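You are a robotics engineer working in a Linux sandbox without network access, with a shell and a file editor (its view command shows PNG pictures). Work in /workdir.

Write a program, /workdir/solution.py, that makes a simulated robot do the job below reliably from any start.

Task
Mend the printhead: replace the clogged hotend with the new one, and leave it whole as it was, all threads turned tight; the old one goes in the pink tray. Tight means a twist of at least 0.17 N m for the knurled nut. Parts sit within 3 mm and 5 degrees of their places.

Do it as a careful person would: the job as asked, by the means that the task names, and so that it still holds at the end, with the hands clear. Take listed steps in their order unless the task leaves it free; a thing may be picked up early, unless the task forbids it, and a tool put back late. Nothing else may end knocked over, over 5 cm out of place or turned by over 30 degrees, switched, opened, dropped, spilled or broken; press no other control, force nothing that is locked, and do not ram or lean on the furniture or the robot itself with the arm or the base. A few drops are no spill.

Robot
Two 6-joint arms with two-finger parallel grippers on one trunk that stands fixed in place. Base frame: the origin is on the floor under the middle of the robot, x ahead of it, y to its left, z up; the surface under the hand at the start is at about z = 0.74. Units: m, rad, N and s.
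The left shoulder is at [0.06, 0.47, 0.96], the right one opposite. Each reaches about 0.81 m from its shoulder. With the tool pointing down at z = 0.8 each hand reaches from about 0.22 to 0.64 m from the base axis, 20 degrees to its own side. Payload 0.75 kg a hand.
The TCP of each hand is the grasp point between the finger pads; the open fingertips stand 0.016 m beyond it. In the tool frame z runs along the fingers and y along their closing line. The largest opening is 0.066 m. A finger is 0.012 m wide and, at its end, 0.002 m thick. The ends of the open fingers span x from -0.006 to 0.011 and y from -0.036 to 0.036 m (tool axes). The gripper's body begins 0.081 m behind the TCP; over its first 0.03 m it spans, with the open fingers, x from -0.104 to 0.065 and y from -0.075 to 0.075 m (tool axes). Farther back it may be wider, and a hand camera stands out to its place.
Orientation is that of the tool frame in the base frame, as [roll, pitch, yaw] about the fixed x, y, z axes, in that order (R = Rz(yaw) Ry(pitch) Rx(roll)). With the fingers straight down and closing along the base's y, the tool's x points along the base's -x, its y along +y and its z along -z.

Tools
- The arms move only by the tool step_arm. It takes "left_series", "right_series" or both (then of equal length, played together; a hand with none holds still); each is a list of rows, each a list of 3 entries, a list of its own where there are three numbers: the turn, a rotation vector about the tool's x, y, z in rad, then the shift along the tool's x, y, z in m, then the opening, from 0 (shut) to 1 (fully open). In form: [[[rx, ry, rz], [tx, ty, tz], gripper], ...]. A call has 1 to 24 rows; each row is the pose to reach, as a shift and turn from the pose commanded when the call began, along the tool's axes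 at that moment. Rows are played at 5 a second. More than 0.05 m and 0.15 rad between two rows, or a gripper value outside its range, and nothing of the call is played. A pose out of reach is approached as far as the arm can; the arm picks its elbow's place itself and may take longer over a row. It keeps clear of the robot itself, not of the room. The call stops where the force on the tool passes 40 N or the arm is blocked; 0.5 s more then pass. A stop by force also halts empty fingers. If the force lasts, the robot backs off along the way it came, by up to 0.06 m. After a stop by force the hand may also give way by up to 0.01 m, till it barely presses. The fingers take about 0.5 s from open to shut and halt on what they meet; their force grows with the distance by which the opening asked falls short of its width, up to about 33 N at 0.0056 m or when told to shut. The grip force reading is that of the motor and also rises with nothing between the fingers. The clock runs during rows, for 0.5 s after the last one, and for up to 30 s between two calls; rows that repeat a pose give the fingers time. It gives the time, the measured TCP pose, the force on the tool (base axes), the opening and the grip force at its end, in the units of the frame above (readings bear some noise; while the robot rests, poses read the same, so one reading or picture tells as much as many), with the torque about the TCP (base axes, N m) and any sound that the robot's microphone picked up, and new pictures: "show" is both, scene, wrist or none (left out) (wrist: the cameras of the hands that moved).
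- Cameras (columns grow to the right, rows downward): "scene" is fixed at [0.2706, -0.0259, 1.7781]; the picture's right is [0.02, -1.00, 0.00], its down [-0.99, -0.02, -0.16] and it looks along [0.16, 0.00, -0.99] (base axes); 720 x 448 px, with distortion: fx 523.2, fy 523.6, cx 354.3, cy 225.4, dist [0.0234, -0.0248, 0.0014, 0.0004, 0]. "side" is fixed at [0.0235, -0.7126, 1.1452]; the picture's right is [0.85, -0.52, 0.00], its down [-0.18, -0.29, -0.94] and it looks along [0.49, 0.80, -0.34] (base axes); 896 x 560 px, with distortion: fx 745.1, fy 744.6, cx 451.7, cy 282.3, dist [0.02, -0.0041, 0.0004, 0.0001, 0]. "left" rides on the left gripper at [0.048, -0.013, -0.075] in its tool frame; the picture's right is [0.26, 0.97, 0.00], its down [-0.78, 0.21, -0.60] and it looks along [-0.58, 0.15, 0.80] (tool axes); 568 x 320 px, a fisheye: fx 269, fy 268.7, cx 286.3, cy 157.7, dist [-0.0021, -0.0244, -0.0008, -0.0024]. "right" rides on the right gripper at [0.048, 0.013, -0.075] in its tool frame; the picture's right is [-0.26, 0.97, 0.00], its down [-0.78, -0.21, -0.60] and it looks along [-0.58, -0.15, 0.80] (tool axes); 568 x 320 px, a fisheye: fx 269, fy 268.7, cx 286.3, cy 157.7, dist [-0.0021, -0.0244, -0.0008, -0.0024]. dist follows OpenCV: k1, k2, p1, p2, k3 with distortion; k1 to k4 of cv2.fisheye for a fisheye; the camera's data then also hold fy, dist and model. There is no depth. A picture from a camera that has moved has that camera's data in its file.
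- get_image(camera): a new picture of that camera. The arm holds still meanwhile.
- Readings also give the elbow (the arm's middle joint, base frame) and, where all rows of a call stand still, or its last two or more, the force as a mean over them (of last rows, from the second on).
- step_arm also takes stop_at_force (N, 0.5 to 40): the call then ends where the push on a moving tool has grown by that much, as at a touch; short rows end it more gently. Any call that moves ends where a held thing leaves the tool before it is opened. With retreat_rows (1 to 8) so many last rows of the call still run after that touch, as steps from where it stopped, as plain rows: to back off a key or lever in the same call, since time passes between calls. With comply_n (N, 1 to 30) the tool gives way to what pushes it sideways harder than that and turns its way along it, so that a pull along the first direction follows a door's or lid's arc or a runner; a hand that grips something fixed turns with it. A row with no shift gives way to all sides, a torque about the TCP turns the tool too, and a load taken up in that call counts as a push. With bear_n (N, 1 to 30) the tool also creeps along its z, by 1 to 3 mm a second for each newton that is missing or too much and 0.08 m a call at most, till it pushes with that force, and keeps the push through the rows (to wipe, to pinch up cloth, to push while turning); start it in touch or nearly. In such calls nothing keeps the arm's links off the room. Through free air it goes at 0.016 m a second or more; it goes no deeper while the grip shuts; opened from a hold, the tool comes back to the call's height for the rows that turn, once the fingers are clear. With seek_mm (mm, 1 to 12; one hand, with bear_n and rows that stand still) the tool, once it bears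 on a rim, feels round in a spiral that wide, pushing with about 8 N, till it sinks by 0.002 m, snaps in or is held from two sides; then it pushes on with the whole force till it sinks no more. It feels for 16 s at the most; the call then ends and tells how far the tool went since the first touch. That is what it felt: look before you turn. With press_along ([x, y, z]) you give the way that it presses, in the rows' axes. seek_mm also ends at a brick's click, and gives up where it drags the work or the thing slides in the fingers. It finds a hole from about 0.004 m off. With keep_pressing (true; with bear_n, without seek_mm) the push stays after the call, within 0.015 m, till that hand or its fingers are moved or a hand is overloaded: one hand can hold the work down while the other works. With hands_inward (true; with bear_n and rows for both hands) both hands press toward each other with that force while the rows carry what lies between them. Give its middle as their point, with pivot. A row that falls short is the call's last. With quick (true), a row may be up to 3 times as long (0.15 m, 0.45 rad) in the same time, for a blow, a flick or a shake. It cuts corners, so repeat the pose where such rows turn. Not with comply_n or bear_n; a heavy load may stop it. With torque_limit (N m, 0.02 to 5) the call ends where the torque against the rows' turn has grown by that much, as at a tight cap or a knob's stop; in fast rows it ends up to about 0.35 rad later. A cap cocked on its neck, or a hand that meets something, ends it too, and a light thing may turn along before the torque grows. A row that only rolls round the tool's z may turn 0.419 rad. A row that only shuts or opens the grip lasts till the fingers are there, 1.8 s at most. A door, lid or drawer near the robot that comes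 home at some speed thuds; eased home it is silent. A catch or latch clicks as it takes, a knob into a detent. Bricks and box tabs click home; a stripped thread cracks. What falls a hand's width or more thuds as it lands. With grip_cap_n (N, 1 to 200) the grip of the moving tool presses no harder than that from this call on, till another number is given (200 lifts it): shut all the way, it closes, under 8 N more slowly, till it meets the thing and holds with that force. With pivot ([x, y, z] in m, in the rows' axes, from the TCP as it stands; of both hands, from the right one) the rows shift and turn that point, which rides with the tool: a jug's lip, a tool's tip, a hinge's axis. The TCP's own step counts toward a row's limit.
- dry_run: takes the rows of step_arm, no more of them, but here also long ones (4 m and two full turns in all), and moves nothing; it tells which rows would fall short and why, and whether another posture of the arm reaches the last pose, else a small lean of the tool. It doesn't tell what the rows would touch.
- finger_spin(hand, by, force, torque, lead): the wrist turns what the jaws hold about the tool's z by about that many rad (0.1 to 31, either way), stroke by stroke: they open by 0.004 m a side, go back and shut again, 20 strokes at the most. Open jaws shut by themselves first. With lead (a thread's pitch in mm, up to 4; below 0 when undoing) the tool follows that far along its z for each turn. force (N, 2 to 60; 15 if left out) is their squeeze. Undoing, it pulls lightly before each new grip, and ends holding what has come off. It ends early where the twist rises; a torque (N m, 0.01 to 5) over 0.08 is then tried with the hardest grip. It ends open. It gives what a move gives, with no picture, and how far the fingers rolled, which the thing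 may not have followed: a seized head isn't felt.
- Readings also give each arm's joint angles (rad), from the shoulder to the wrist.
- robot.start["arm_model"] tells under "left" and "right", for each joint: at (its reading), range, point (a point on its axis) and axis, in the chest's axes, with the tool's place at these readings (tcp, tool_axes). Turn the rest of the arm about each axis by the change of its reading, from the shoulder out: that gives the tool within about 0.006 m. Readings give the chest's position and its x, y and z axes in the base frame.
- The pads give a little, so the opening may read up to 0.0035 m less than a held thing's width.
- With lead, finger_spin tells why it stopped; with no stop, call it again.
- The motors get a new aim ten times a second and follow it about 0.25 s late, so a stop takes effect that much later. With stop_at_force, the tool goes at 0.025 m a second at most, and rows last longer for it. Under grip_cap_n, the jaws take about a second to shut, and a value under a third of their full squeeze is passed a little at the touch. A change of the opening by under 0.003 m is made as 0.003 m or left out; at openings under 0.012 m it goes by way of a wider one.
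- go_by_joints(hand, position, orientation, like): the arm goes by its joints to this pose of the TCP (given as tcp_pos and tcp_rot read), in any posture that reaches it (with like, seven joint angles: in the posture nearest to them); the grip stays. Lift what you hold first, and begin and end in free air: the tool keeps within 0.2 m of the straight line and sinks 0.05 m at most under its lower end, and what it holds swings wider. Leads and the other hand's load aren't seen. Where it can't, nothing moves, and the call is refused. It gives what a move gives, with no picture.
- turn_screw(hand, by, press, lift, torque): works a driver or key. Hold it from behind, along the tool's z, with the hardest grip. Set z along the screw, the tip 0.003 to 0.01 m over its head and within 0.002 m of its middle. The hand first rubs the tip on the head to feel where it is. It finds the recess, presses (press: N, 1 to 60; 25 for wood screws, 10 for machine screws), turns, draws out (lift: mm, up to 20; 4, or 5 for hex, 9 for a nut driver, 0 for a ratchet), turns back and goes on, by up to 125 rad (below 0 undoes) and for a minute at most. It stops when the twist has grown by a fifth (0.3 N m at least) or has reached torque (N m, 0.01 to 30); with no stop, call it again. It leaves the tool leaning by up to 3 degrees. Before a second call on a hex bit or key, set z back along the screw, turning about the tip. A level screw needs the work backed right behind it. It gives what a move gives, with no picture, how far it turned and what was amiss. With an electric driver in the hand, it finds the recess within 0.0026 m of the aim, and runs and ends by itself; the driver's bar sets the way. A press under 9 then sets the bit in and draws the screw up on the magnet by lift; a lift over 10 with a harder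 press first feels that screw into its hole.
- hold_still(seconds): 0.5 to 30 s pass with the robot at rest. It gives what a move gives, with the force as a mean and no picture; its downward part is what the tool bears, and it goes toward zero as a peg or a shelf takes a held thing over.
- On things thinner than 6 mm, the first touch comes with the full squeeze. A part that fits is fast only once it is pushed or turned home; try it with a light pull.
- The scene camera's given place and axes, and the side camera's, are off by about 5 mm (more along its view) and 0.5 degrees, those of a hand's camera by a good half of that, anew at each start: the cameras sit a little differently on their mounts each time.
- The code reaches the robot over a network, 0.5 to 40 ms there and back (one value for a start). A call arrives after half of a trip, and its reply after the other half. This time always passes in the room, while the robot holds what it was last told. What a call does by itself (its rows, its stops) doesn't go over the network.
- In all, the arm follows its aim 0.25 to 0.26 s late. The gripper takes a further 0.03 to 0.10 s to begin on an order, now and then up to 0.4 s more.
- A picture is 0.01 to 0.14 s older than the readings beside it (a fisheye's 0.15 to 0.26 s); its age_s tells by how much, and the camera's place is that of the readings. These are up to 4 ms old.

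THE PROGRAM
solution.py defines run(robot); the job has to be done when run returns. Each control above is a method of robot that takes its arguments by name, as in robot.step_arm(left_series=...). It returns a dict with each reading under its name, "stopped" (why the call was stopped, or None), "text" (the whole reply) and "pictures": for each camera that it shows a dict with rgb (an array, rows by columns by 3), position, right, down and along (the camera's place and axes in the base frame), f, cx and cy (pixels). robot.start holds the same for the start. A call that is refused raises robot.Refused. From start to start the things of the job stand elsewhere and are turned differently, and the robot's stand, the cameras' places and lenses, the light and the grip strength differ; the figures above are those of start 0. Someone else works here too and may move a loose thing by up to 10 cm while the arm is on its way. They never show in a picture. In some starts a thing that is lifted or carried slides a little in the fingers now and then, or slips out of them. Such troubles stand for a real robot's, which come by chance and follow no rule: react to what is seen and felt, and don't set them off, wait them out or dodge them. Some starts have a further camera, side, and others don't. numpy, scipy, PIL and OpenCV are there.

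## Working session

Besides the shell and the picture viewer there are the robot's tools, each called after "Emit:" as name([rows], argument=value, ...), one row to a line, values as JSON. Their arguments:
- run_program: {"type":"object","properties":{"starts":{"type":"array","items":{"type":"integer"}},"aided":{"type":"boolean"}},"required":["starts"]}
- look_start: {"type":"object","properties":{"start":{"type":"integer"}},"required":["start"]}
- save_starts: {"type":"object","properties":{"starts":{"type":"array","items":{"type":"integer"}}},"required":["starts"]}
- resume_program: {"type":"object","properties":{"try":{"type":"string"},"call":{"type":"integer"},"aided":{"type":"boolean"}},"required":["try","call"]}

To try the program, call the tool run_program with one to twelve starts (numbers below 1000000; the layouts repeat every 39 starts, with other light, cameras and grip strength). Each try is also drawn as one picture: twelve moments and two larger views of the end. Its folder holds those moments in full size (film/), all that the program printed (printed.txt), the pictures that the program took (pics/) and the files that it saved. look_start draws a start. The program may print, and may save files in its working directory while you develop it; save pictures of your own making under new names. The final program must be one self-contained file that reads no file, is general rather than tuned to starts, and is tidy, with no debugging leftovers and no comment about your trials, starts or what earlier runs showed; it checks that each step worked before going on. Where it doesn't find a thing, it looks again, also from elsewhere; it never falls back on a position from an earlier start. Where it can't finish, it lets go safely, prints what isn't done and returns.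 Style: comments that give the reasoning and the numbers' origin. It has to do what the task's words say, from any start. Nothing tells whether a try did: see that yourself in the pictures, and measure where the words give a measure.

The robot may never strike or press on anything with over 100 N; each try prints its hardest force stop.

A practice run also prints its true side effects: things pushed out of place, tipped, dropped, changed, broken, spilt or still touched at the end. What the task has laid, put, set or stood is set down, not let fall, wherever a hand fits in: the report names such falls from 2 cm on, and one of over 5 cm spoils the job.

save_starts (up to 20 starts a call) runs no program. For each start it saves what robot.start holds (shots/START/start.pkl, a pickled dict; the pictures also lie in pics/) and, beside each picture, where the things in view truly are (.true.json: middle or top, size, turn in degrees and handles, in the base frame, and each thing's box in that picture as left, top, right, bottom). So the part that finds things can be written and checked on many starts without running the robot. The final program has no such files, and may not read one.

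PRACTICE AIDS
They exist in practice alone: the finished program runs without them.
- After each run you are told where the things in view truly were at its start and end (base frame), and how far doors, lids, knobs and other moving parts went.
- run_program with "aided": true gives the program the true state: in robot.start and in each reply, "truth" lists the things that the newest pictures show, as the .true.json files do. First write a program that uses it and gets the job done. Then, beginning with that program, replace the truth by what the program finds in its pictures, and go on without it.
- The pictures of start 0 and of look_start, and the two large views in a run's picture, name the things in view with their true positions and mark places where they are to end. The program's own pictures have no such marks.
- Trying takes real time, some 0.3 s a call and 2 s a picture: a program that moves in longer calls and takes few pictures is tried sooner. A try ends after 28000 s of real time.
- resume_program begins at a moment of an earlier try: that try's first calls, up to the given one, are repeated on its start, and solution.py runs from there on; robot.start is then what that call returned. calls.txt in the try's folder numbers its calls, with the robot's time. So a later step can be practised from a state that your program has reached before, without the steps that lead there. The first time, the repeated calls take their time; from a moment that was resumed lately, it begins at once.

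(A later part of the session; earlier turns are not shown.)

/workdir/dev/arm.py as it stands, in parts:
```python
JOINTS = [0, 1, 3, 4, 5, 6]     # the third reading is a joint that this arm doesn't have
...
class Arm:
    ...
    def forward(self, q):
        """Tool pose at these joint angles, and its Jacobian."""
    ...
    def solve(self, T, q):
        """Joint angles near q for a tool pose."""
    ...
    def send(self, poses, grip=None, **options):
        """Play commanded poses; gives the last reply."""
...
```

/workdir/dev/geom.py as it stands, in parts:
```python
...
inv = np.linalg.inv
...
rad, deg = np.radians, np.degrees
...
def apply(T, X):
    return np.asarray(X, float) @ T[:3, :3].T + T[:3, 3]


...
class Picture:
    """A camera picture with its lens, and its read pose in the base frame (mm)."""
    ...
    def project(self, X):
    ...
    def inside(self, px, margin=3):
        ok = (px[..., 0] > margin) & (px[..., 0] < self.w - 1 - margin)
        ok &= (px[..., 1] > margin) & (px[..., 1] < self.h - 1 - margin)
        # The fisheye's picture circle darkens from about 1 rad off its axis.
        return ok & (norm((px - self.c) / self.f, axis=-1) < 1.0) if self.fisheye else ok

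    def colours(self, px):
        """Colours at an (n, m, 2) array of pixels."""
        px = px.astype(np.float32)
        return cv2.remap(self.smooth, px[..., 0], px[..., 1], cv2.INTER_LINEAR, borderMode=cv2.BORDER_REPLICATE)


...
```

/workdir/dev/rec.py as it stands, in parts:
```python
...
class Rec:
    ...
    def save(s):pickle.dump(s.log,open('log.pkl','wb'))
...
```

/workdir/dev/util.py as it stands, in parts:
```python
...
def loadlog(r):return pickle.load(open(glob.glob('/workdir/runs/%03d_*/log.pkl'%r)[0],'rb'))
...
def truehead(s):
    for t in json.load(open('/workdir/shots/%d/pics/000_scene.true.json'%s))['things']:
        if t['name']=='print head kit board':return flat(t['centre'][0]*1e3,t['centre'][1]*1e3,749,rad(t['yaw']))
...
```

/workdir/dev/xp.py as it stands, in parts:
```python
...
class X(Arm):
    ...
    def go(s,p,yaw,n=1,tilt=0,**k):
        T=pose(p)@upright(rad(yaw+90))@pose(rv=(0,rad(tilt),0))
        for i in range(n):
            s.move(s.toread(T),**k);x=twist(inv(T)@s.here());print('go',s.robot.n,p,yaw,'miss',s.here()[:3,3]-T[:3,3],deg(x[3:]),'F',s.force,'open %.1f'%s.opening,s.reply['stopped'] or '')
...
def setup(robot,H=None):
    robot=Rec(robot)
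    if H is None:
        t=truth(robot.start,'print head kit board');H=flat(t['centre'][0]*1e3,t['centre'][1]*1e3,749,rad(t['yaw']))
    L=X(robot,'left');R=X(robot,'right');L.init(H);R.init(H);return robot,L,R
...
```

```bash
cd /workdir; cat dev/e7.py; cat dev/e8.py; cat dev/e9.py; cat dev/f3.py; python3 -c "
import pickle
print({k:round(float(v),2) for k,v in pickle.load(open('dev/PA.pkl','rb')).items()})"; cat shots/8/pics/000_scene.true.json | head -c 3500
```

```text
def hold(R):
    goT(R,lean([70,-50,90],-30,45,-90),2,grip=0);R.look('r')
    goT(R,lean([49,-38,45],-30,45,-90),2);R.look('r');goT(R,lean([49,-38,33],-30,45,-90),2)
    goT(R,lean([49,-38,25],-30,45,-90),1,step=3,free=False)
    for f in (10,20):push(R,[0,0,-f])
def run(robot):
    robot,L,R=setup(robot)
    try:
        L.go([-200,0,200],90);hold(R)
        t=25
        L.go([-20,0,130],90,2,tilt=t);L.look('all');L.go([0,0,100],90,1,tilt=t);L.look('all')
        L.go([0,0,77],90,2,step=10,tilt=t);L.look('all');L.go([0,0,77],90,1,tilt=t);L.look('all')
        L.grab(0);L.look('held cover');L.static=Shape(BASE+DUCT)
        for f in (5,10,14,18,22,26,30):
            push(L,[0,0,f],(0,0,8));L.look('pull')
            if L.here()[2,3]>84 or L.reply['stopped']:break
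        L.go([0,0,130],90,1,tilt=t,step=10);L.look('held cover')
        R.note(L.reply);goT(R,lean([90,-60,70],-30,45,-90),1);goT(R,lean([200,-100,120],-30,45,-90),1)
        L.go([-170,70,140],90,1,tilt=t);L.look('held cover',False);L.go([-170,70,47],90,2,step=10,free=False,tilt=t);L.look('held cover',False);L.grab(66);L.go([-170,70,110],90,1);L.look('parked cover',False)
        for p,yaw in (([0,0,110],90),([0,20,100],0),([0,-10,110],0),([0,0,100],-45),([0,0,100],-90),([0,-10,100],-170)):
            L.go(p,yaw,2);L.look('no cover')
        L.go([0,-43,100],90,2);L.look('no cover');L.go([0,-43,62],90,2,step=10,grip=50);L.look('no cover');L.go([0,-43,60],90,1);L.look('no cover')
        L.grab(0);L.look('held duct');L.static=Shape(BASE)
        for z in (63,66,70,80,100):
            L.go([0,-43,z],90,1,step=5,free=False);L.look('held duct')
        L.go([0,-115,100],90,1);L.look('held duct');L.go([0,-115,15],90,2,step=10,free=False);L.look('held duct',False);L.grab(55);L.go([0,-115,90],90,1);L.look('parked duct',False)
        for p,yaw in (([0,-10,100],90),([0,0,90],0),([0,-30,90],0),([0,0,90],-45),([0,-10,90],-90),([0,-10,90],-170)):
            L.go(p,yaw,2,grip=66);L.look('no duct')
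        print(deg(L.play),deg(L.sag))
    finally: robot.save()
def roll(s,a,rise=0,grip=None,**k):
    n=int(np.ceil(abs(a)/rad(22)));C=s.command
    if grip is not None:s.grip=grip/66
    rows=[[[0,0,a*i/n],[0,0,0],s.grip] for i in list(range(1,n+1))+[n]]
    s.note(s.robot.step_arm(**{s.side+'_series':rows},**k));s.command=C@flat(0,0,0,a)
    if s.reply['stopped']:s.command=s.read.copy()
    print('roll',s.robot.n,'%.0f'%deg(a),'at',s.here()[:3,3],'q6 %.1f'%deg(s.q[5]),'lag %.1f'%deg(twist(inv(s.read)@s.command)[5]),'F',s.force,s.reply[s.side+'_wrist_torque'],'open %.1f'%s.opening,s.reply['t'],s.reply['stopped'] or '')
def yawnow(s):
    T=s.here();return deg(np.arctan2(-T[1,0],-T[0,0]))-90
def run(robot):
    robot,L,R=resumed(robot,10,106,8);L.static=Shape(BASE)
    L.M=untwist([-1.05,1.87,0,0,rad(-.38),0])@L.M
    try:
        y=160
        L.go([-33,0,100],y,2);L.look('nut')
        for i in range(7):
            z=73
            L.go([-34,0,z],y,2,grip=36,step=10);L.look('nut');L.go([-34,0,z],y,1);print(deg(L.q))
            L.grab(0);L.look('held')
            if i==0:
                for j in range(4):roll(L,rad(-2))
            roll(L,rad(-310));L.look('spun');tr(L,'knurled nut')
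            z0=L.here()[2,3];p=L.here()[:3,3]
            L.go(p+[0,0,5],yawnow(L),1,free=False);L.look('pulled');tr(L,'knurled nut')
            if L.here()[2,3]>z0+3.5:break
            L.go(p,yawnow(L),1,free=False);L.grab(36);roll(L,rad(310))
    finally: robot.save()
def run(robot):
    robot,L,R=resumed(robot,15,360,8);L.static=Shape(BASE)
    L.M=untwist([-1.05,1.87,0,0,rad(-.38),0])@L.M
    try:
        L.go([0,-3,95],0,2,grip=30);L.look('no bar');L.go([0,-3,70],0,2,step=10);L.look('no bar')
        L.go([0,-3,50],0,2,step=10);L.look('no bar');L.grab(0);L.look('held old');tr(L,'clogged hotend')
        for z in (52,55,60,70,100):L.go([0,-3,z],0,1,free=False,step=5);L.look('held old');tr(L,'clogged hotend')
        L.go([130,-70,100],0);L.look('held old',False);L.go([130,-70,21],0,1,step=15,free=False);L.look('held old',False);L.grab(40);L.go([130,-70,60],0,grip=66);L.look('parked old',False);L.go([130,-70,110],0)
        for p,yaw in (([0,-10,90],90),([0,-10,90],0),([0,-25,90],-45),([0,-10,90],-90),([0,-10,90],-170)):
            L.go(p,yaw,2,grip=66);L.look('empty')
        for p,yaw,t in (([-20,-10,90],-90,30),([0,-40,90],0,30),([30,-10,95],90,25)):
            L.go(p,yaw,2,grip=66,tilt=t);L.look('empty')
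        L.go([0,-10,120],90);L.look('empty')
        # back to the board's frame
        L.Re=Rot.from_rotvec(rad([-1.7,.4,3.3])).as_matrix();L.pe=np.array([-.5,-1.5,.5])
        L.go([-107,-87,120],90)
        for yaw in (90,20,-50,-120,-170):
            L.go([-107,-92,55],yaw,2);L.look('new',False)
        L.go([-107,-92,130],-90)
        for p,yaw,t in (([-170,0,60],0,35),([-170,70,90],-90,0),([-260,70,60],-90,30),([-240,0,70],-45,30),([-185,-5,60],0,0),([-215,-60,60],0,0)):
            L.go([p[0],p[1],120],yaw,1,tilt=t);L.go(p,yaw,2,tilt=t);L.look('cover',False);L.go([p[0],p[1],120],yaw,1,tilt=t)
    finally: robot.save()
exec(open('/workdir/dev/f2.py').read().split("if __name__")[0])
F0.update(cx=19.9,cz=51.8,cr=9.4,cy1=23.2,ty0=0)
groups=[[dict(pic=v['pic'],M=v['M'],o=v['o']) for v in V[:4]]]
for s in range(39):
    d=pickle.load(open('/workdir/shots/%d/start.pkl'%s,'rb'))
    for side in('left','right'):
        pic=Picture(d['pictures'][side]);groups.append([dict(pic=pic,M=inv(tcp(d,side))@pic.read,o=d[side+'_opening']*1e3,name=(s,side))])
free=['tx0','tx1','ty0','ty1','kx0','kx1','ky0','ky1','cx','cz','cr','cy1']
P=dict(F0);dev=np.zeros((len(groups),6));sig=np.array([2,2,2,.003,.003,.003])
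F0.update(tx0=-1.58,tx1=8.33,ty0=.5,ty1=2,kx0=-20.2,kx1=19.6,ky0=5.4,ky1=23.8,cx=19.5,cz=51,cr=8.6,cy1=25.7);P=dict(F0)
grid=np.mgrid[-6:6.1:1,-6:6.1:1,-6:6.1:1.5].reshape(3,-1).T
for gi,G in enumerate(groups):
    v=G[0];pic=v['pic'];T=inv(v['M']);e=Edges(pic,[(Shape(fingers(P,v['o']),3),T),(BG,T)],0)
    px=pic.project(apply(T,e.X)[None]-grid[:,None]);sg=np.sign((e.after-e.before)[:,0])[:,None]*e.across*3
    sc=np.clip((pic.colours(px+sg)-pic.colours(px-sg)).mean(2),0,50).mean(1);dev[gi,:3]=grid[sc.argmax()]
for reach in (6,4,3,2,2,2):
    cache={}
    def shapes(o):
        if o not in cache:
            sh=Shape(fingers(P,o),1.);dX=[]
            for f in free:
                Q=dict(P);Q[f]+=.05;dX.append((Shape(fingers(Q,o),counts=sh.counts).points-sh.points)/.05)
            cache[o]=sh,np.array(dX)
        return cache[o]
    Hs=np.eye(len(free))/4;g=np.array([F0[f]-P[f] for f in free])/4;back=[];res=[];cnt=[]
    for gi,G in enumerate(groups):
        Js,ms,ws=[],[],[]
        for v in G:
            sh,dX=shapes(round(v['o'],1));pic=v['pic'];T=inv(v['M']@untwist(dev[gi]));e=Edges(pic,[(sh,T),(BG,T)],0,3000)
            found,w=e.search(T,reach);X=apply(T,e.X);px=pic.project(X)
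            sl=np.stack([np.sum((pic.project(X+.05*np.eye(3)[j])-px)*e.across,1) for j in range(3)],1)/.05
            m=np.sum((found-px)*e.across,1);Js.append(np.hstack([-sl,-np.cross(X,sl),np.einsum('fnk,nk->nf',dX[:,e.k],sl@T[:3,:3])]));ms.append(m);ws.append(w/(1+(m/(reach*.4))**2)**2/max(1.5,reach*.5)**2);res.append(m[w>.2])
        J=np.vstack(Js);m=np.concatenate(ms);w=np.concatenate(ws);A=J.T@(J*w[:,None]);b=J.T@(w*m);A[:6,:6]+=np.diag(1/sig**2);b[:6]-=dev[gi]/sig**2;cnt.append(np.mean((w>.05)&(abs(m)<1)))
        Ai=inv(A[:6,:6]);Hs+=A[6:,6:]-A[6:,:6]@Ai@A[:6,6:];g+=b[6:]-A[6:,:6]@Ai@b[:6];back.append((Ai,A[:6,6:],b[:6]))
    dp=np.linalg.solve(Hs,g)*(reach<10)
    for f,x in zip(free,dp):P[f]+=x
    for gi,(Ai,B,b) in enumerate(back):dev[gi]+=Ai@(b-B@dp)
    print(reach,np.median(np.abs(np.concatenate(res))))
print(', '.join('%s=%.2f(%.2f)'%(f,P[f],s) for f,s in zip(free,np.sqrt(np.diag(inv(Hs))))))
D=np.array([twist(G[0]['M']@untwist(x)@inv(G[0]['M'])) for G,x in zip(groups,dev)])*[1,1,1,57.3,57.3,57.3]
print('run5',D[0],'start8',D[17]);print('left',D[1::2].mean(0),D[1::2].std(0),'\nright',D[2::2].mean(0),D[2::2].std(0));print(np.sort(cnt));print(np.sort(norm(dev[:,:3],axis=1)),dev[:,:3].std(0),np.abs(dev).max(0),np.sqrt(np.diag(back[5][0])))
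print(np.array([twist(G[0]['M']) for G in groups[1::2]]).std(0))
{'gz': 8.17, 'gc': 1.84, 'bw': 63.89, 'b0': -57.71, 'b1': 28.14, 'bc': 3.06, 'sx': 54.26, 'sy': -50.07, 'sr': 3.05, 'mw': 21.19, 'm0': 33.78, 'm1': 76.14, 'mz': 33.02, 'mc': 2.77, 'mh': 15.45, 'mr': 1.97, 'pa': 14.52, 'pb': 16.51, 'pv': 0.11, 'pt': 1.99, 'pz': 33.29, 'su': 55.97, 'sa': 5.89, 'sb': 18.34, 'st': 2.22, 'sz': 35.72, 'tu': 33.9, 'hr': 4.88, 'tr': 3.12, 'tz': 63.8, 'tc': 2.0, 'tt': 2.0, 'qu': 26.95, 'qv': -42.8, 'qr': 4.05, 'nr': 1.8, 'nz': 56.33, 'nc': 2.0, 'nt': 1.6, 'hw': 11.0, 'hl': 13.0, 'ft': 0.9, 'nk': 1.8, 'k0': -24.3, 'k1': -41.0, 'kw': 9.3, 'kh': 6.5, 'kc': 2.6, 'ku': 0.0, 'kz': 8.0, 'zr': 3.5, 'z1': -44.8, 'zc': 2.7, 'bl': 44.08, 'bb': 8.95, 'bh': 3.97, 'bu': 33.91, 'ur': 12.19, 'uh': 2.97, 'dl': 35.28, 'db': 17.24, 'dz': 4.76, 'dh': 3.6, 'du': 27.12, 'fw': 14.82, 'fs': 11.46, 'fr': 2.1, 'fh': 5.32, 'fc': 0.18, 'fz': 16.03, 'cl': 61.37, 'cb': 21.33, 'cc': 1.24, 'cs': 29.0, 'ci': 55.0, 'cg': 8.0, 'sl': 12.92, 'sp': 7.53, 'sw': 1.06, 't0': 53.5, 't1': 58.5, 'tb': 15.0, 'n0': 34.03, 'n0v': 0.17, 'nutz': 52.71, 'd_u': -0.01, 'd_v': -42.88, 'c_u': -0.13, 'c_v': -0.05, 'b_u': 0.71, 'b_v': -0.09}
{"time_s": 0.0, "things": [{"name": "printhead", "centre": [0.423, 0.156, 0.781], "size": [0.15, 0.16, 0.064], "yaw": -89.0, "tilt": 0, "foot_top_z": [0.749, 0.813], "box": [280, 170, 360, 253]}, {"name": "new hotend", "centre": [0.329, 0.262, 0.757], "size": [0.022, 0.062, 0.016], "yaw": -101.0, "tilt": 0, "foot_top_z": [0.749, 0.765], "box": [254, 221, 275, 250]}, {"name": "fan duct", "centre": [0.375, 0.155, 0.801], "size": [0.07, 0.034, 0.016], "yaw": -89.0, "tilt": 0, "foot_top_z": [0.793, 0.809], "box": [297, 212, 335, 235]}, {"name": "head cover", "centre": [0.418, 0.156, 0.802], "size": [0.122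, 0.042, 0.047], "yaw": -89.0, "tilt": 0, "foot_top_z": [0.778, 0.825], "box": [289, 183, 352, 222]}, {"name": "clogged hotend", "centre": [0.4, 0.156, 0.785], "size": [0.022, 0.062, 0.016], "yaw": -89.0, "tilt": 0, "foot_top_z": [0.777, 0.793]}, {"name": "pink tray", "top": [0.343, -0.116, 0.753], "size": [0.112, 0.108], "yaw": -89.0}, {"name": "scrap tray", "centre": [0.343, -0.116, 0.759], "size": [0.12, 0.116, 0.02], "yaw": -89.0, "tilt": 0, "foot_top_z": [0.749, 0.769], "box": [404, 243, 473, 311]}, {"name": "print head kit board", "centre": [0.418, 0.156, 0.748], "size": [0.74, 0.3, 0.017], "yaw": -89.0, "tilt": 0, "foot_top_z": [0.74, 0.757], "box": [138, 131, 502, 323]}, {"name": "print head leaflet", "centre": [0.731, 0.223, 0.873], "size": [0.42, 0.193, 0.265], "yaw": -86.0, "tilt": 0, "foot_top_z": [0.74, 1.005], "box": [229, -5, 442, 137]}]}
```

View /workdir/start0/pics/000_scene.png

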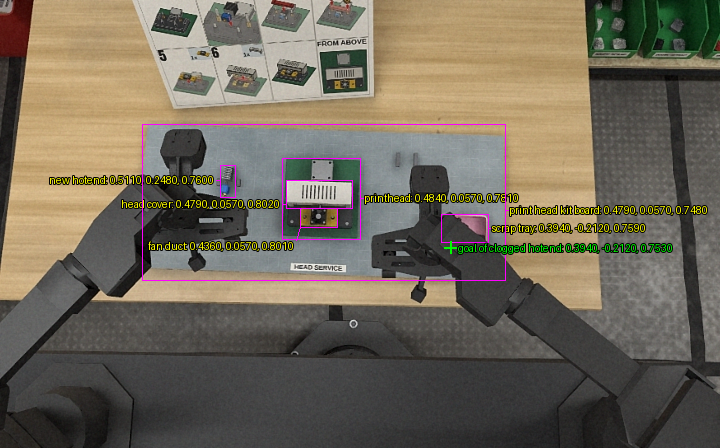

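```bash
cd /workdir; cat dev/show.py; ls runs; cut -c1-220 runs/010_start8/printed.txt | head -120
```

```text
exec(open('/workdir/dev/util.py').read())
r=int(sys.argv[1]);log=loadlog(r);sel=eval(sys.argv[2]);s=float(sys.argv[3]) if len(sys.argv)>3 else .7;n=int(sys.argv[4]) if len(sys.argv)>4 else 4
crop=eval(sys.argv[5]) if len(sys.argv)>5 else None
ims=[]
for i,(nm,tag,k,d) in enumerate(log):
    if i in sel:
        for c,p in d.get('pictures',{}).items():
            if c in('left','right'):
                im=p['rgb'][:,:,::-1]
                if crop:im=im[crop[1]:crop[3],crop[0]:crop[2]]
                im=cv2.resize(im,None,fx=s,fy=s,interpolation=cv2.INTER_AREA if s<1 else cv2.INTER_CUBIC);cv2.putText(im,'%d %s'%(i,tag),(2,12),0,.45,(0,255,255),1);ims.append(im)
sheet(ims,n)
003_start0
004_start8
005_start8
006_start8
007_start8
008_start8
009_start8
010_start8
011_start8
012_start8
013_start8
014_start8
015_start8
016_start8
go 1 [-200, 0, 200] 90 miss [2.3 2.  1.2] [ 0.6  0.8 -0.2] F [-4.9  1.6 -0.3] open 66.0 
go right 3 [ 79.8 -55.7 101.3] miss [ 0.2 -0.7  2.9] [ 0.4 -0.  -0.9] F [1.  2.3 4.6] open 0.0 
go right 4 [ 79.8 -55.7 101.3] miss [ 0.4 -0.4  3.2] [-0.2 -0.  -0. ] F [ -6.6 -11.1   1.5] open 0.0 
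look r 0.35 299 pe [ 1.9 -4.2  2. ] Re [ 3.5  1.4 -2. ] at [ 84.4 -54.2 106.5]
go right 6 [ 58.8 -43.7  56.3] miss [-0.7  0.4  4.8] [0.5 0.4 0.1] F [ -6.1 -12.8   3.9] open 0.0 
go right 7 [ 58.8 -43.7  56.3] miss [-0.5  0.3  1.9] [0.2 0.1 0. ] F [-6.6 -9.8  4.1] open 0.0 
look r 0.27 233 pe [ 1.3 -5.6  3.4] Re [ 3.5  2.  -2. ] at [ 59.7 -43.9  59.7]
go right 9 [ 58.8 -43.7  44.3] miss [-1.2  1.6  2.2] [ 0.5 -0.1  0.3] F [ -5.4 -11.5   4.5] open 0.0 
go right 10 [ 58.8 -43.7  44.3] miss [ 1.6  1.4 -0.8] [-0.4  0.2  0.2] F [2.8 1.7 2. ] open 0.0 
go right 11 [ 58.8 -43.7  36.3] miss [1.2 1.  1.1] [-0.1  0.   0.3] F [-2.1 -6.8  6.6] open 0.0 
push 12 [0, 0, -10] dq [-0.   2.6  1.7  0.3  1.3  1.1] tau [  0.5 -11.3  -8.1  -0.3  -3.4  -0.2] want [0.  6.6 3.9 0.  1.4 0. ] F [ 2.3  5.3 14.8] [0.42, -0.48, 0.15] tip [ 51.  -36.7  26.2]
push 13 [0, 0, -20] dq [-0.   4.5  2.9  0.3  2.9  0.9] tau [  0.5 -21.1 -14.9  -0.4  -6.1  -0.2] want [ 0.  13.2  7.8  0.1  2.9  0. ] F [ 4.6  9.5 28.3] [0.62, -0.54, 0.11] tip [ 51.8 -36.5  26.3]
go 14 [-20, 0, 130] 90 miss [-0.1  0.6  0.8] [ 0.1 -0.3  0.3] F [-8.1  5.4  1.9] open 66.0 
go 15 [-20, 0, 130] 90 miss [-0.1 -0.8 -1.2] [0.1 0.1 0.1] F [ 3.  -1.4  3.1] open 66.0 
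look all 0.84 1361 pe [-0.   0.8  1.8] Re [-1.6  1.   3.5] at [-21.   -0.8 130.6]
go 17 [0, 0, 100] 90 miss [-0.   0.1  0.4] [ 0.1 -0.1  0.3] F [-7.5  5.6  2.3] open 66.0 
look all 0.80 1279 pe [-0.6  0.4  1.8] Re [-1.4  0.9  3.6] at [  0.4  -0.5 100.4]
go 19 [0, 0, 77] 90 miss [-0.1 -0.9 -0.4] [-0.3 -0.2  0.1] F [ 1.1 -0.1  4. ] open 66.0 
go 20 [0, 0, 77] 90 miss [-0.6  0.3  1.4] [0.4 0.2 0.1] F [ 9.7 -7.5 -5.3] open 66.0 
look all 0.75 1155 pe [0.3 0.7 0.9] Re [-1.3  1.   3.6] at [-0.9  1.2 77.5]
go 22 [0, 0, 77] 90 miss [0.7 0.1 0.4] [-0.4  0.  -0.5] F [-8.6  5.1  1.7] open 66.0 
look all 0.74 1139 pe [0.3 0.9 1.4] Re [-1.3  0.8  3.7] at [ 0.5  0.1 77.9]
grip 41.099999999999994 33.1
look held cover 0.67 1018 pe [0.2 0.6 1.4] Re [-1.3  0.8  3.6] at [ 1.1 -2.  77.7]
push 26 [0, 0, 5] dq [-0.1 -1.9 -0.5  0.5 -0.3 -0.1] tau [ 0.2  6.6  3.  -0.5 -0.6  0. ] want [ 0.  -2.4 -1.4  0.3 -0.1  0. ] F [  1.3  -2.4 -15.5] [-0.12, -0.42, 0.21] tip [ 4.6 -2.2 70.3]
look pull 0.31 335 pe [0.3 1.1 1.7] Re [-1.6  0.8  3.8] at [ 0.8 -2.  77.9]
   [28 step_arm] heard: pop
push 28 [0, 0, 10] dq [ 0.2 -1.3 -0.2  0.2 -0.4 -0.1] tau [-0.9  2.3  0.6 -0.5 -0.3 -0. ] want [ 0.  -4.7 -2.8  0.6 -0.1  0. ] F [ 3.5 -0.2 -5. ] [0.19, 0.23, -0.14] tip [ 8.5  4.8 85. ]
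look pull 0.29 339 pe [0.4 1.5 1.9] Re [-1.7  1.4  3.4] at [ 4.5  4.9 92.3]
go 30 [0, 0, 130] 90 miss [-1.3 -0.7 -1.1] [ 0.1 -0.2  0.1] F [ 0.5  0.5 -8.2] open 41.1 
look held cover 0.28 332 pe [0.  2.8 1. ] Re [-2.6  1.1  3.8] at [ -2.6  -1.1 128. ]
go right 32 [ 99.8 -65.7  81.3] miss [ 0.4 -0.3  0.9] [ 0.2 -0.   0. ] F [ 7.4 12.9 -6.1] open 0.0 
go right 33 [ 209.8 -105.7  131.3] miss [-0.7  0.3  5.8] [0.5 0.3 0. ] F [ 5.7  9.6 -5.3] open 0.0 
go 34 [-170, 70, 140] 90 miss [ 0.8 -1.  -0.1] [ 0.1  0.5 -0.1] F [-9.7  0.9 -1.4] open 41.1 
go 36 [-170, 70, 47] 90 miss [1.4 0.2 3.5] [-0.1  0.9  0.1] F [-0.3  1.7 10.4] open 41.2 
go 37 [-170, 70, 47] 90 miss [1.1 0.4 3.1] [-0.   0.8  0.1] F [-0.6  1.  10.3] open 41.1 
grip 66.0 0.0
go 40 [-170, 70, 110] 90 miss [1.  0.1 0.8] [-0.3  0.4 -0.2] F [ 0.7  0.6 -6.6] open 66.0 
go 42 [0, 0, 110] 90 miss [0.3 1.2 0.9] [ 0.1 -0.3  0.1] F [-8.2  8.4 -0.5] open 66.0 
go 43 [0, 0, 110] 90 miss [ 0.1  0.2 -0.4] [ 0.2 -0.2  0. ] F [ 11.1 -10.1  -2.4] open 66.0 
look no cover 0.71 722 pe [-2.1 -0.5  0.5] Re [-1.4  0.4  3.2] at [  3.4  -1.9 109.1]
go 45 [0, 20, 100] 0 miss [-0.5 -0.3  0.7] [ 0.  -0.2 -0.3] F [-10.7   8.5   1.3] open 66.0 
go 46 [0, 20, 100] 0 miss [0.4 0.7 0.4] [ 0.  -0.3 -0.2] F [-10.1   7.9   0.1] open 66.0 
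look no cover 0.63 405 pe [2.2 0.2 0.8] Re [-1.7  0.6  3.4] at [ -0.2  25.  100.7]
go 48 [0, -10, 110] 0 miss [ 0.8  0.5 -0.1] [-0.1 -0.1  0.2] F [ 11.  -10.6  -3.6] open 66.0 
go 49 [0, -10, 110] 0 miss [ 0.1  0.5 -0.1] [ 0.1 -0.1 -0. ] F [ 10.5 -11.   -2.2] open 66.0 
look no cover 0.75 690 pe [0.8 0.1 0.8] Re [-1.8  0.1  3.3] at [  0.1 -10.9 109.9]
go 51 [0, 0, 100] -45 miss [-0.  -0.1  0.4] [ 0.3  0.1 -0.1] F [-7.3  6.5  2.2] open 66.0 
go 52 [0, 0, 100] -45 miss [-0.6  0.6 -0.5] [-0.2 -0.1 -0.1] F [1.1 0.2 3.3] open 66.0 
look no cover 0.71 591 pe [ 1.8 -1.2  0.7] Re [-1.9  0.2  3.3] at [ 0.7  1.6 99.4]
go 54 [0, 0, 100] -90 miss [-0.5  0.2  0.2] [-0.   0.1 -0.3] F [ 6.8 -6.5 -3.9] open 66.0 
go 55 [0, 0, 100] -90 miss [-0.5  0.2  0.3] [-0.1  0.  -0.3] F [ 8.4 -7.3 -3.1] open 66.0 
look no cover 0.66 632 pe [ 1.7 -2.3  1.2] Re [-2.   0.5  3.4] at [  0.6   0.1 100.8]
go 57 [0, -10, 100] -170 miss [-0.4 -0.2  0.6] [-0.1  0.   0. ] F [11.3 -9.1 -3. ] open 66.0 
go 58 [0, -10, 100] -170 miss [-0.2 -0.2  0.5] [-0.1  0.   0.1] F [-8.1  7.3  1.7] open 66.0 
look no cover 0.71 559 pe [-1.3 -3.5  0.7] Re [-2.   0.5  3.4] at [  0.9 -13.2 100. ]
go 61 [0, -43, 100] 90 miss [-1.   1.3  0.3] [ 0.1 -0.1 -0. ] F [ 7.7 -7.  -3.9] open 66.0 
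go 62 [0, -43, 100] 90 miss [-0.6  0.7  0.4] [ 0.1 -0.   0. ] F [ 8.9 -9.1 -3. ] open 66.0 
look no cover 0.76 714 pe [-2.5 -0.7  0.6] Re [-1.5  0.3  3.2] at [ -3.4 -43.5 100.3]
go 64 [0, -43, 62] 90 miss [ 0.6 -0.1  1.2] [0.1 0.1 0.2] F [ 1.4 -1.4  4.1] open 50.1 
go 65 [0, -43, 62] 90 miss [-0.4  0.  -1. ] [-0. -0. -0.] F [ 1.  -0.9  2.5] open 50.1 
look no cover 0.64 526 pe [-2.4 -0.5  0.1] Re [-0.8  0.5  3.2] at [ -0.6 -42.9  60.5]
go 67 [0, -43, 60] 90 miss [-0.1 -0.4  0. ] [ 0. -0. -0.] F [ 9.6 -8.8 -4.7] open 50.1 
look no cover 0.65 529 pe [-2.2 -0.3  0.2] Re [-0.7  0.6  3.2] at [ -0.4 -43.2  60.1]
grip 32.9 32.9
look held duct 0.58 469 pe [-2.3 -0.3  0.3] Re [-0.4  0.9  3.3] at [ -0.7 -44.1  60.2]
go 71 [0, -43, 63] 90 miss [-0.9 -1.1 -1.4] [-0.5 -0.2 -0.1] F [ 6.5 -6.3 -1. ] open 32.9 
look held duct 0.47 303 pe [-3.3 -0.1 -0.2] Re [-0.5 -0.1  2.9] at [ -1.1 -45.   61.1]
go 73 [0, -43, 66] 90 miss [-0.2 -1.7 -1.5] [-0.1 -0.1  0.2] F [-1.4  1.4 -7.4] open 32.9 
look held duct 0.44 286 pe [-3.6  0.  -0.4] Re [-0.8 -0.2  2.9] at [ -0.3 -45.   64.3]
go 75 [0, -43, 70] 90 miss [-0.5 -2.1 -2.4] [-0.1 -0.1  0.2] F [-1.3 -0.2 -8.1] open 32.9 
look held duct 0.39 253 pe [-3.7  0.2 -0.7] Re [-1.9 -0.4  3.1] at [ -0.7 -45.2  67.3]
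go 77 [0, -43, 80] 90 miss [ 0.1 -0.1 -1.2] [-0.1  0.3  0. ] F [ 0.4  0.1 -7. ] open 32.9 
look held duct 0.46 296 pe [-3.2 -0.6  0.6] Re [-1.5  0.1  3.5] at [  0.9 -42.7  80.1]
go 79 [0, -43, 100] 90 miss [ 0.5  0.6 -0.5] [0.1 0.1 0.3] F [ 1.4 -1.4 -6.9] open 32.9 
look held duct 0.47 315 pe [-3.5  1.2 -0.1] Re [-2.9  0.1  3. ] at [ -1.3 -42.7  98.8]
go 81 [0, -115, 100] 90 miss [1.  0.9 1.2] [ 0.1 -0.1  0.2] F [ 7.7 -9.  -3.6] open 32.9 
look held duct 0.37 208 pe [-3.3  1.8  0.1] Re [-1.   0.6  2.3] at [   0.4 -113.8  101.4]
go 83 [0, -115, 15] 90 miss [-0.7  0.4  1.4] [0.  0.1 0.2] F [-0.7 -1.6  8.5] open 32.9 
go 84 [0, -115, 15] 90 miss [-0.6  0.4  1.3] [0.2 0.1 0.2] F [-7.6  9.6  8.5] open 32.9 
grip 55.1 0.5
go 87 [0, -115, 90] 90 miss [0.7 0.3 0.5] [0.3 0.  0.1] F [ 0.7 -0.4 -7. ] open 54.9 
go 89 [0, -10, 100] 90 miss [-0.9  1.5 -0.7] [ 0.  -0.2  0.3] F [-8.3  8.4 -0.3] open 65.9 
go 90 [0, -10, 100] 90 miss [-0.5 -0.1 -1.5] [-0.1  0.  -0.1] F [ 10.5 -10.   -3.3] open 65.9 
look no duct 0.62 473 pe [-2.7 -0.4  0.5] Re [-1.2  0.2  3.1] at [ 1.7 -9.5 98.9]
go 92 [0, 0, 90] 0 miss [-0.1 -0.4 -0.3] [-0.  -0.   0.2] F [-6.4  5.4  1.4] open 65.9 
go 93 [0, 0, 90] 0 miss [ 0.1 -0.   0.3] [-0.   0.   0.1] F [-8.8  7.6  0. ] open 65.9 
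look no duct 0.63 383 pe [-0.2  0.3  0.3] Re [-1.8 -0.3  3.2] at [-0.5  2.5 90.1]
go 95 [0, -30, 90] 0 miss [ 0.1 -0.6 -0.6] [-0.2  0.2 -0. ] F [ 11.  -10.5  -4.2] open 65.9 
go 96 [0, -30, 90] 0 miss [ 0.1 -0.7 -0.5] [-0.1  0.1 -0. ] F [10.2 -9.9 -3.3] open 65.9 
look no duct 0.67 579 pe [0.1 0.8 0.2] Re [-1.9 -0.   3.2] at [ -0.4 -30.4  89.4]
go 98 [0, 0, 90] -45 miss [ 0.2 -0.6  0.1] [-0.1 -0.2  0.2] F [-10.2   7.9   0.6] open 65.9 
go 99 [0, 0, 90] -45 miss [ 0.  -0.1 -0.2] [-0.1 -0.2  0.2] F [-7.7  6.9  1.2] open 65.9 
look no duct 0.60 404 pe [ 1.3 -0.5  0.3] Re [-2.   0.1  3.2] at [ 1.3  1.  89.9]
go 101 [0, -10, 90] -90 miss [-0.   1.1 -0.1] [ 0.1 -0.2 -0.3] F [ 7.5 -6.3 -4.7] open 65.9 
go 102 [0, -10, 90] -90 miss [-0.3 -0.1 -0.7] [ 0.2 -0.  -0.2] F [11.3 -9.3 -3.5] open 65.9 
look no duct 0.60 444 pe [ 2.2 -2.   0.9] Re [-2.1  0.6  3.4] at [ 1.2 -9.2 89.9]
go 104 [0, -10, 90] -170 miss [ 0.4 -0.9 -0.7] [-0.  -0.2 -0.1] F [ 9.9 -9.2 -4.3] open 65.9 
go 105 [0, -10, 90] -170 miss [-0.2 -0.4 -0.5] [-0.1 -0.2  0. ] F [ 4.6 -3.9 -3.9] open 65.9 
look no duct 0.58 322 pe [-2.1 -3.3  0.8] Re [-2.   0.5  3.4] at [  1.  -14.7  89.4]
[0.1 0.8 0.5 0.1 0.2 0.1] [ 0.1 -0.5  0.3  0.1 -0.3  0.1]
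```

```bash
cd /workdir; python3 - <<'E'
exec(open('dev/util.py').read())
log=loadlog(16)
print([(i,l[1]) for i,l in enumerate(log) if l[0]=='get_image'])
for s in range(39):
    T=json.load(open('shots/%d/pics/000_scene.true.json'%s))['things'];H=truehead(s)
    d=pickle.load(open('shots/%d/start.pkl'%s,'rb'))
    n=[t for t in T if t['name']=='new hotend']
    print(s,H[:2,3],'%.0f'%deg(np.arctan2(H[1,0],H[0,0])),'sh',d['chest position'],np.array(d['arm_model']['left']['point'][1])*1e3, (apply(inv(H),np.array(n[0]['centre'])*1e3),n[0]['yaw'],n[0]['tilt']) if n else None,'side' in d['pictures'])
E
```

```text
[(5, 'r'), (8, 'r'), (16, 'all'), (18, 'all'), (21, 'all'), (23, 'all'), (25, 'held cover'), (27, 'pull'), (29, 'pull'), (31, 'held cover'), (35, 'held cover'), (38, 'held cover'), (41, 'parked cover'), (44, 'no cover'), (47, 'no cover'), (50, 'no cover'), (53, 'no cover'), (56, 'no cover'), (59, 'no cover'), (63, 'no cover'), (66, 'no cover'), (68, 'no cover'), (70, 'held duct'), (72, 'held duct'), (74, 'held duct'), (76, 'held duct'), (78, 'held duct'), (80, 'held duct'), (82, 'held duct'), (85, 'held duct'), (88, 'parked duct'), (91, 'no duct'), (94, 'no duct'), (97, 'no duct'), (100, 'no duct'), (103, 'no duct'), (106, 'no duct'), (109, 'nut'), (112, 'nut'), (115, 'held'), (121, 'spun'), (123, 'pulled'), (129, 'nut'), (132, 'held'), (134, 'spun'), (136, 'pulled'), (142, 'nut'), (145, 'held'), (147, 'spun'), (149, 'pulled'), (155, 'nut'), (158, 'held'), (160, 'spun'), (162, 'pulled'), (168, 'nut'), (171, 'held'), (173, 'spun'), (175, 'pulled'), (181, 'nut'), (184, 'held'), (186, 'spun'), (188, 'pulled'), (194, 'nut'), (197, 'held'), (199, 'spun'), (201, 'pulled'), (206, 'nut'), (210, 'spun'), (212, 'pulled'), (214, 'pulled'), (216, 'held nut'), (218, 'held nut'),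 (220, 'held nut'), (222, 'held nut'), (224, 'held nut'), (226, 'held nut'), (229, 'parked nut'), (233, 'one nut'), (236, 'one nut'), (239, 'one nut'), (242, 'nut'), (244, 'nut'), (251, 'nut'), (258, 'nut'), (265, 'nut'), (272, 'nut'), (279, 'nut'), (286, 'nut'), (293, 'nut'), (298, 'held nut'), (300, 'held nut'), (302, 'held nut'), (304, 'held nut'), (307, 'held nut'), (312, 'no nuts'), (315, 'no nuts'), (318, 'no nuts'), (321, 'no nuts'), (325, 'no nuts'), (328, 'no nuts'), (331, 'held bar'), (333, 'held bar'), (335, 'held bar'), (337, 'held bar'), (339, 'held bar'), (341, 'held bar'), (344, 'held bar'), (347, 'parked bar'), (351, 'no bar'), (354, 'no bar'), (357, 'no bar'), (360, 'no bar'), (364, 'no bar'), (367, 'no bar'), (370, 'no bar'), (372, 'held old'), (374, 'held old'), (376, 'held old'), (378, 'held old'), (380, 'held old'), (382, 'held old'), (384, 'held old'), (386, 'held old'), (389, 'parked old'), (393, 'empty'), (396, 'empty'), (399, 'empty'), (402, 'empty'), (405, 'empty'), (408, 'empty'), (411, 'empty'), (414, 'empty'), (416, 'empty'), (420, 'new'), (423, 'new'), (426, 'new'), (429, 'new'), (432, 'new'), (437, 'cover'), (442, 'cover'), (447, 'cover'), (452, 'cover'), (457, 'cover'), (462, 'cover')]
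0 [479.  57.] -91 sh [-0.0001, 0.0, 0.9598] [ 60. 470.   0.] (array([-191.53,   28.66,   11.  ]), 171.0, 90) True
1 [491. 131.] -46 sh [-0.0001, -0.0001, 0.96] [ 60. 470.   0.] (array([-222.02,   -2.46,    8.  ]), -126.0, 0) True
2 [424.  59.] -91 sh [0.0001, 0.0001, 0.9599] [ 60. 470.   0.] (array([-208.27,   13.37,   13.  ]), 35.0, 12) True
3 [399. 118.] -90 sh [0.0003, 0.0001, 0.9599] [ 60. 470.   0.] (array([-194.,    4.,   12.]), 145.0, 8) True
4 [447. 133.] -91 sh [-0.0, 0.0, 0.9598] [ 60. 470.   0.] (array([-215.16,    7.25,   13.  ]), 101.0, 9) True
5 [456.  78.] -93 sh [0.0, -0.0001, 0.9599] [ 60. 470.   0.] (array([-226.5 ,  -91.98,    8.  ]), 122.0, 0) True
6 [447.  83.] -89 sh [0.0, -0.0001, 0.96] [ 60. 470.   0.] (array([-217.54,  -29.21,    8.  ]), 162.0, 0) True
7 [417.  85.] -92 sh [-0.0, 0.0, 0.9601] [ 60. 470.   0.] (array([-158.48, -103.59,    9.  ]), 178.0, 1) True
8 [418. 156.] -89 sh [-0.0, 0.0, 0.9599] [ 60. 470.   0.] (array([-107.54,  -87.14,    8.  ]), -101.0, 0) True
9 [471. 111.] -88 sh [-0.0, -0.0, 0.9599] [ 60. 470.   0.] (array([-207.54,  -97.82,   11.  ]), -45.0, 7) True
10 [451. 102.] -91 sh [-0.0002, -0.0001, 0.9601] [ 60. 470.   0.] (array([-179.13,    5.87,   12.  ]), -127.0, 14) True
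11 [406.  82.] -90 sh [0.0001, -0.0003, 0.9599] [ 60. 470.   0.] (array([-158.,   42.,   14.]), -127.0, 11) True
12 [413.  80.] -89 sh [0.0001, -0.0, 0.96] [ 60. 470.   0.] (array([-205.03, -114.44,   11.  ]), -69.0, 17) True
13 [475. 121.] -91 sh [0.0001, 0.0, 0.9599] [ 60. 470.   0.] (array([-228.92, -121.01,    8.  ]), -91.0, 0) True
14 [457. 194.] -93 sh [0.0001, -0.0, 0.9597] [ 60. 470.   0.] (array([-197.12, -117.48,   12.  ]), -116.0, 11) True
15 [464. 102.] -89 sh [0.0001, -0.0, 0.9601] [ 60. 470.   0.] (array([-198.72,  -96.55,   12.  ]), -25.0, 8) True
16 [459. 218.] -87 sh [-0.0001, -0.0, 0.96] [ 60. 470.   0.] (array([-168.03,    3.8 ,    8.  ]), 22.0, 0) True
17 [417. 194.] -89 sh [0.0, 0.0002, 0.9601] [ 60. 470.   0.] (array([-218.7 ,   18.82,    8.  ]), 125.0, 0) True
18 [407. 105.] -88 sh [0.0001, 0.0001, 0.96] [ 60. 470.   0.] (array([-116.11,  -87.  ,    8.  ]), 116.0, 0) True
19 [461.  53.] -87 sh [0.0001, 0.0, 0.9601] [ 60. 470.   0.] (array([-207.38,  -78.25,   12.  ]), 16.0, 7) True
20 [419.  35.] -87 sh [-0.0, -0.0, 0.9598] [ 60. 470.   0.] (array([-168.62,   49.89,   12.  ]), 162.0, 27) True
21 [405.  23.] -90 sh [0.0, 0.0, 0.9601] [ 60. 470.   0.] (array([-178.,  -86.,   14.]), -11.0, 0) True
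22 [406.  50.] -90 sh [-0.0001, 0.0001, 0.9599] [ 60. 470.   0.] (array([-135.,  -91.,    8.]), 55.0, 0) True
23 [451. 132.] -90 sh [0.0, 0.0001, 0.96] [ 60. 470.   0.] (array([-226.,  -14.,    8.]), -101.0, 0) True
24 [475. 208.] -91 sh [0.0001, -0.0001, 0.96] [ 60. 470.   0.] (array([-208.61,  -81.65,    8.  ]), 86.0, 0) True
25 [425.  15.] -90 sh [-0.0, 0.0001, 0.9601] [ 60. 470.   0.] (array([-210.,  -39.,   11.]), -74.0, 6) True
26 [417.  80.] -88 sh [-0.0, 0.0, 0.96] [ 60. 470.   0.] (array([-200.2 ,  -31.03,   11.  ]), -96.0, 6) True
27 [421. 117.] -90 sh [0.0001, -0.0, 0.9599] [ 60. 470.   0.] (array([-215.,   -5.,    8.]), 151.0, 0) True
28 [447. 163.] -89 sh [-0.0, -0.0001, 0.9602] [ 60. 470.   0.] (array([-165.69,  -38.11,    8.  ]), -37.0, 0) True
29 [447. 105.] -91 sh [0.0002, -0.0002, 0.96] [ 60. 470.   0.] (array([-193.62,  -23.38,    8.  ]), -138.0, 0) True
30 [471.  43.] -90 sh [-0.0001, 0.0, 0.96] [ 60. 470.   0.] (array([-230.,  -91.,    8.]), 159.0, 0) True
31 [396.  -9.] -89 sh [0.0, 0.0, 0.9599] [ 60. 470.   0.] (array([-186.78,   14.26,   13.  ]), 47.0, 9) True
32 [418.  64.] -91 sh [-0.0002, 0.0001, 0.9599] [ 60. 470.   0.] (array([-155.07, -111.72,   10.  ]), -45.0, 14) True
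33 [411. 101.] -93 sh [0.0, 0.0, 0.96] [ 60. 470.   0.] (array([-155.14,   55.96,    8.  ]), 127.0, 0) True
34 [415. 106.] -93 sh [-0.0, 0.0, 0.96] [ 60. 470.   0.] (array([ -98.68, -104.31,    8.  ]), -7.0, 0) True
35 [402. 190.] -91 sh [0.0001, 0.0, 0.96] [ 60. 470.   0.] (array([-185.22,   10.77,   13.  ]), 55.0, 9) True
36 [459.  65.] -91 sh [-0.0, -0.0002, 0.9601] [ 60. 470.   0.] (array([-205.72,  -17.59,    8.  ]), 20.0, 0) True
37 [477. 216.] -88 sh [-0.0001, 0.0002, 0.96] [ 60. 470.   0.] (array([-187.06,    1.53,   10.  ]), 141.0, 3) True
38 [421. 101.] -91 sh [-0.0, -0.0, 0.9601] [ 60. 470.   0.] (array([-224.53,  -28.92,    8.  ]), -55.0, 0) True
```

```bash
cd /workdir; python3 dev/show.py 16 "[16,23,25,44,47,68,70,109,115,216,312,328,331,360,370,372,384,396,420,423]" 0.62 4
```

```text
(no output)
```

View /workdir/v/a.png

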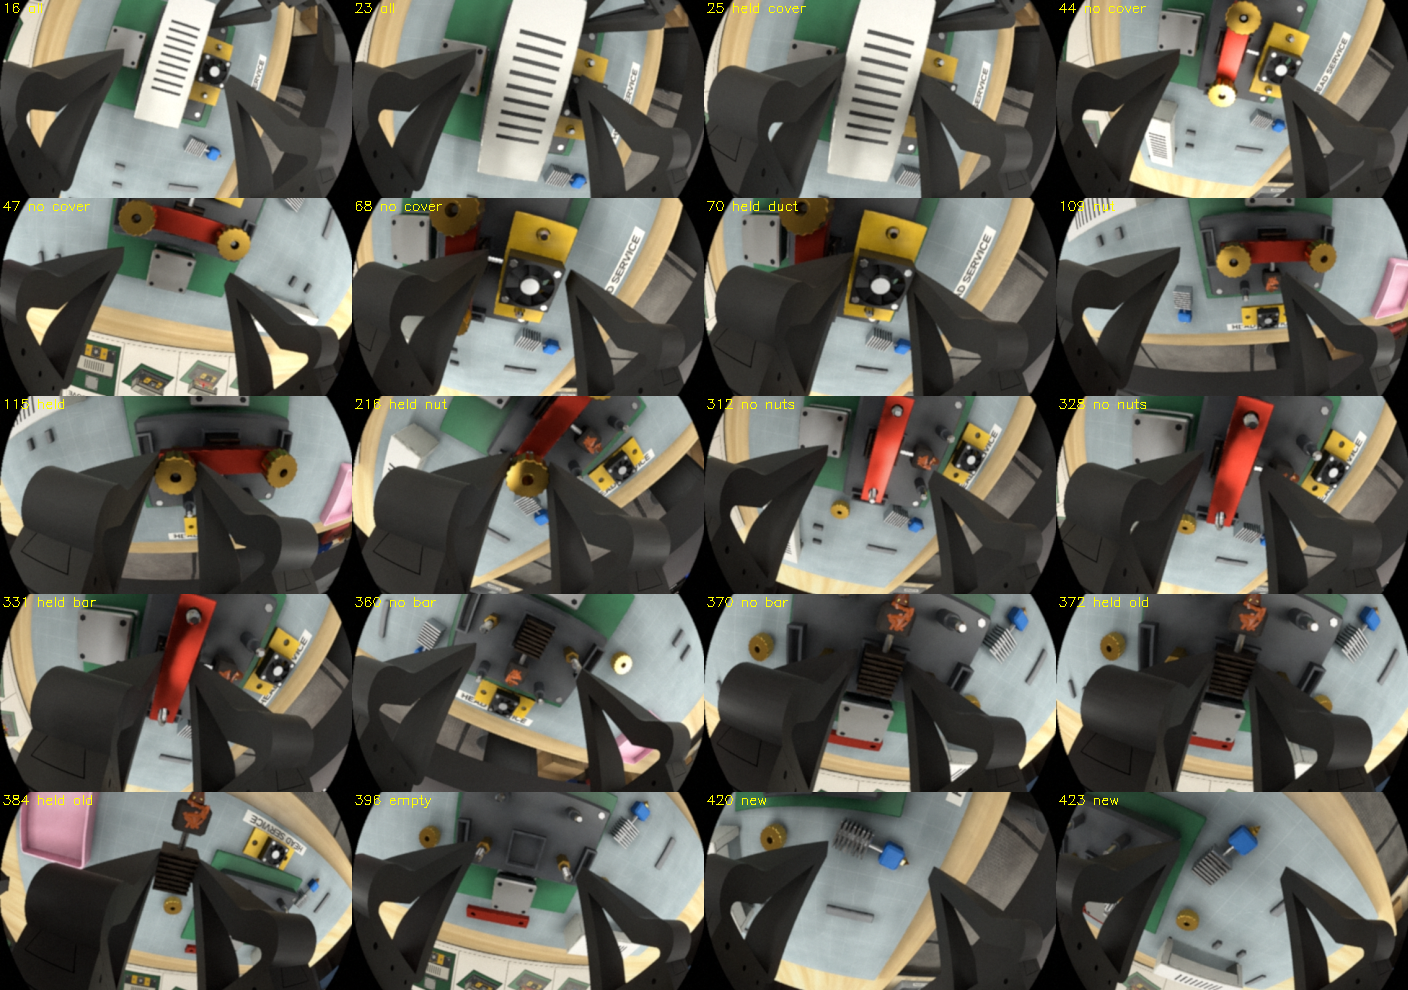

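```bash
cd /workdir; cat > dev/e10.py <<'E'
def run(robot):
    robot,L,R=setup(robot)
    np.set_printoptions(precision=2,suppress=True,linewidth=200)
    try:
        L.go([0,0,130],90,2)
        q0=L.q.copy();c=L.solve(L.command,L.q);base=inv(L.forward(c)[0])@L.command
        w=np.array([1,1,-1,1,1,1.])
        for d in [.1]*14+[.03]*14+[-.1]*18+[-.03]*14+[0]*3:
            c=c+rad(d)*w;L.send([L.forward(c)[0]@base]*1)
            print('%.2f'%d,'moved',deg(L.q-q0)*w,'lag',deg(c-L.q)*w,'raw',np.array(L.reply['left_joint angles'])[JOINTS])
    finally: robot.save()
E
dev/mk e10; python3 - <<'E'
exec(open('/workdir/dev/util.py').read())
out=[]
for s in range(39):
    d=pickle.load(open('/workdir/shots/%d/start.pkl'%s,'rb'));H=truehead(s);row=[]
    g=np.mgrid[-350:351:20,-130:131:20].reshape(2,-1).T;X=apply(H,np.c_[g,np.zeros(len(g))])
    for c in ('scene','left','right'):
        pic=Picture(d['pictures'][c]);px=pic.project(apply(inv(pic.read),X));k=pic.inside(px);col=pic.colours(px[k][None])[0];col=col[(col.mean(1)>85)&(col[:,2]>.9*col[:,0])]
        row.append(np.median(col,0))
    out.append(row)
out=np.array(out);print(out.mean(0),out.std(0),out.min(0),out.max(0));r=out/out[:,:,1:2];print(r.min(0),r.max(0))
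E
```

```text
[[152.93 163.08 163.27]
 [177.3  189.09 190.02]
 [174.17 185.04 185.46]] [[16.14 15.69 15.96]
 [25.49 24.5  23.91]
 [20.26 19.68 20.39]] [[124.3  140.56 132.91]
 [117.52 122.38 123.03]
 [134.54 142.22 145.23]] [[187.03 194.41 191.63]
 [235.36 247.97 246.03]
 [244.32 253.44 253.66]]
[[0.88 1.   0.95]
 [0.88 1.   0.95]
 [0.87 1.   0.92]] [[0.99 1.   1.07]
 [1.   1.   1.07]
 [1.01 1.   1.07]]
```

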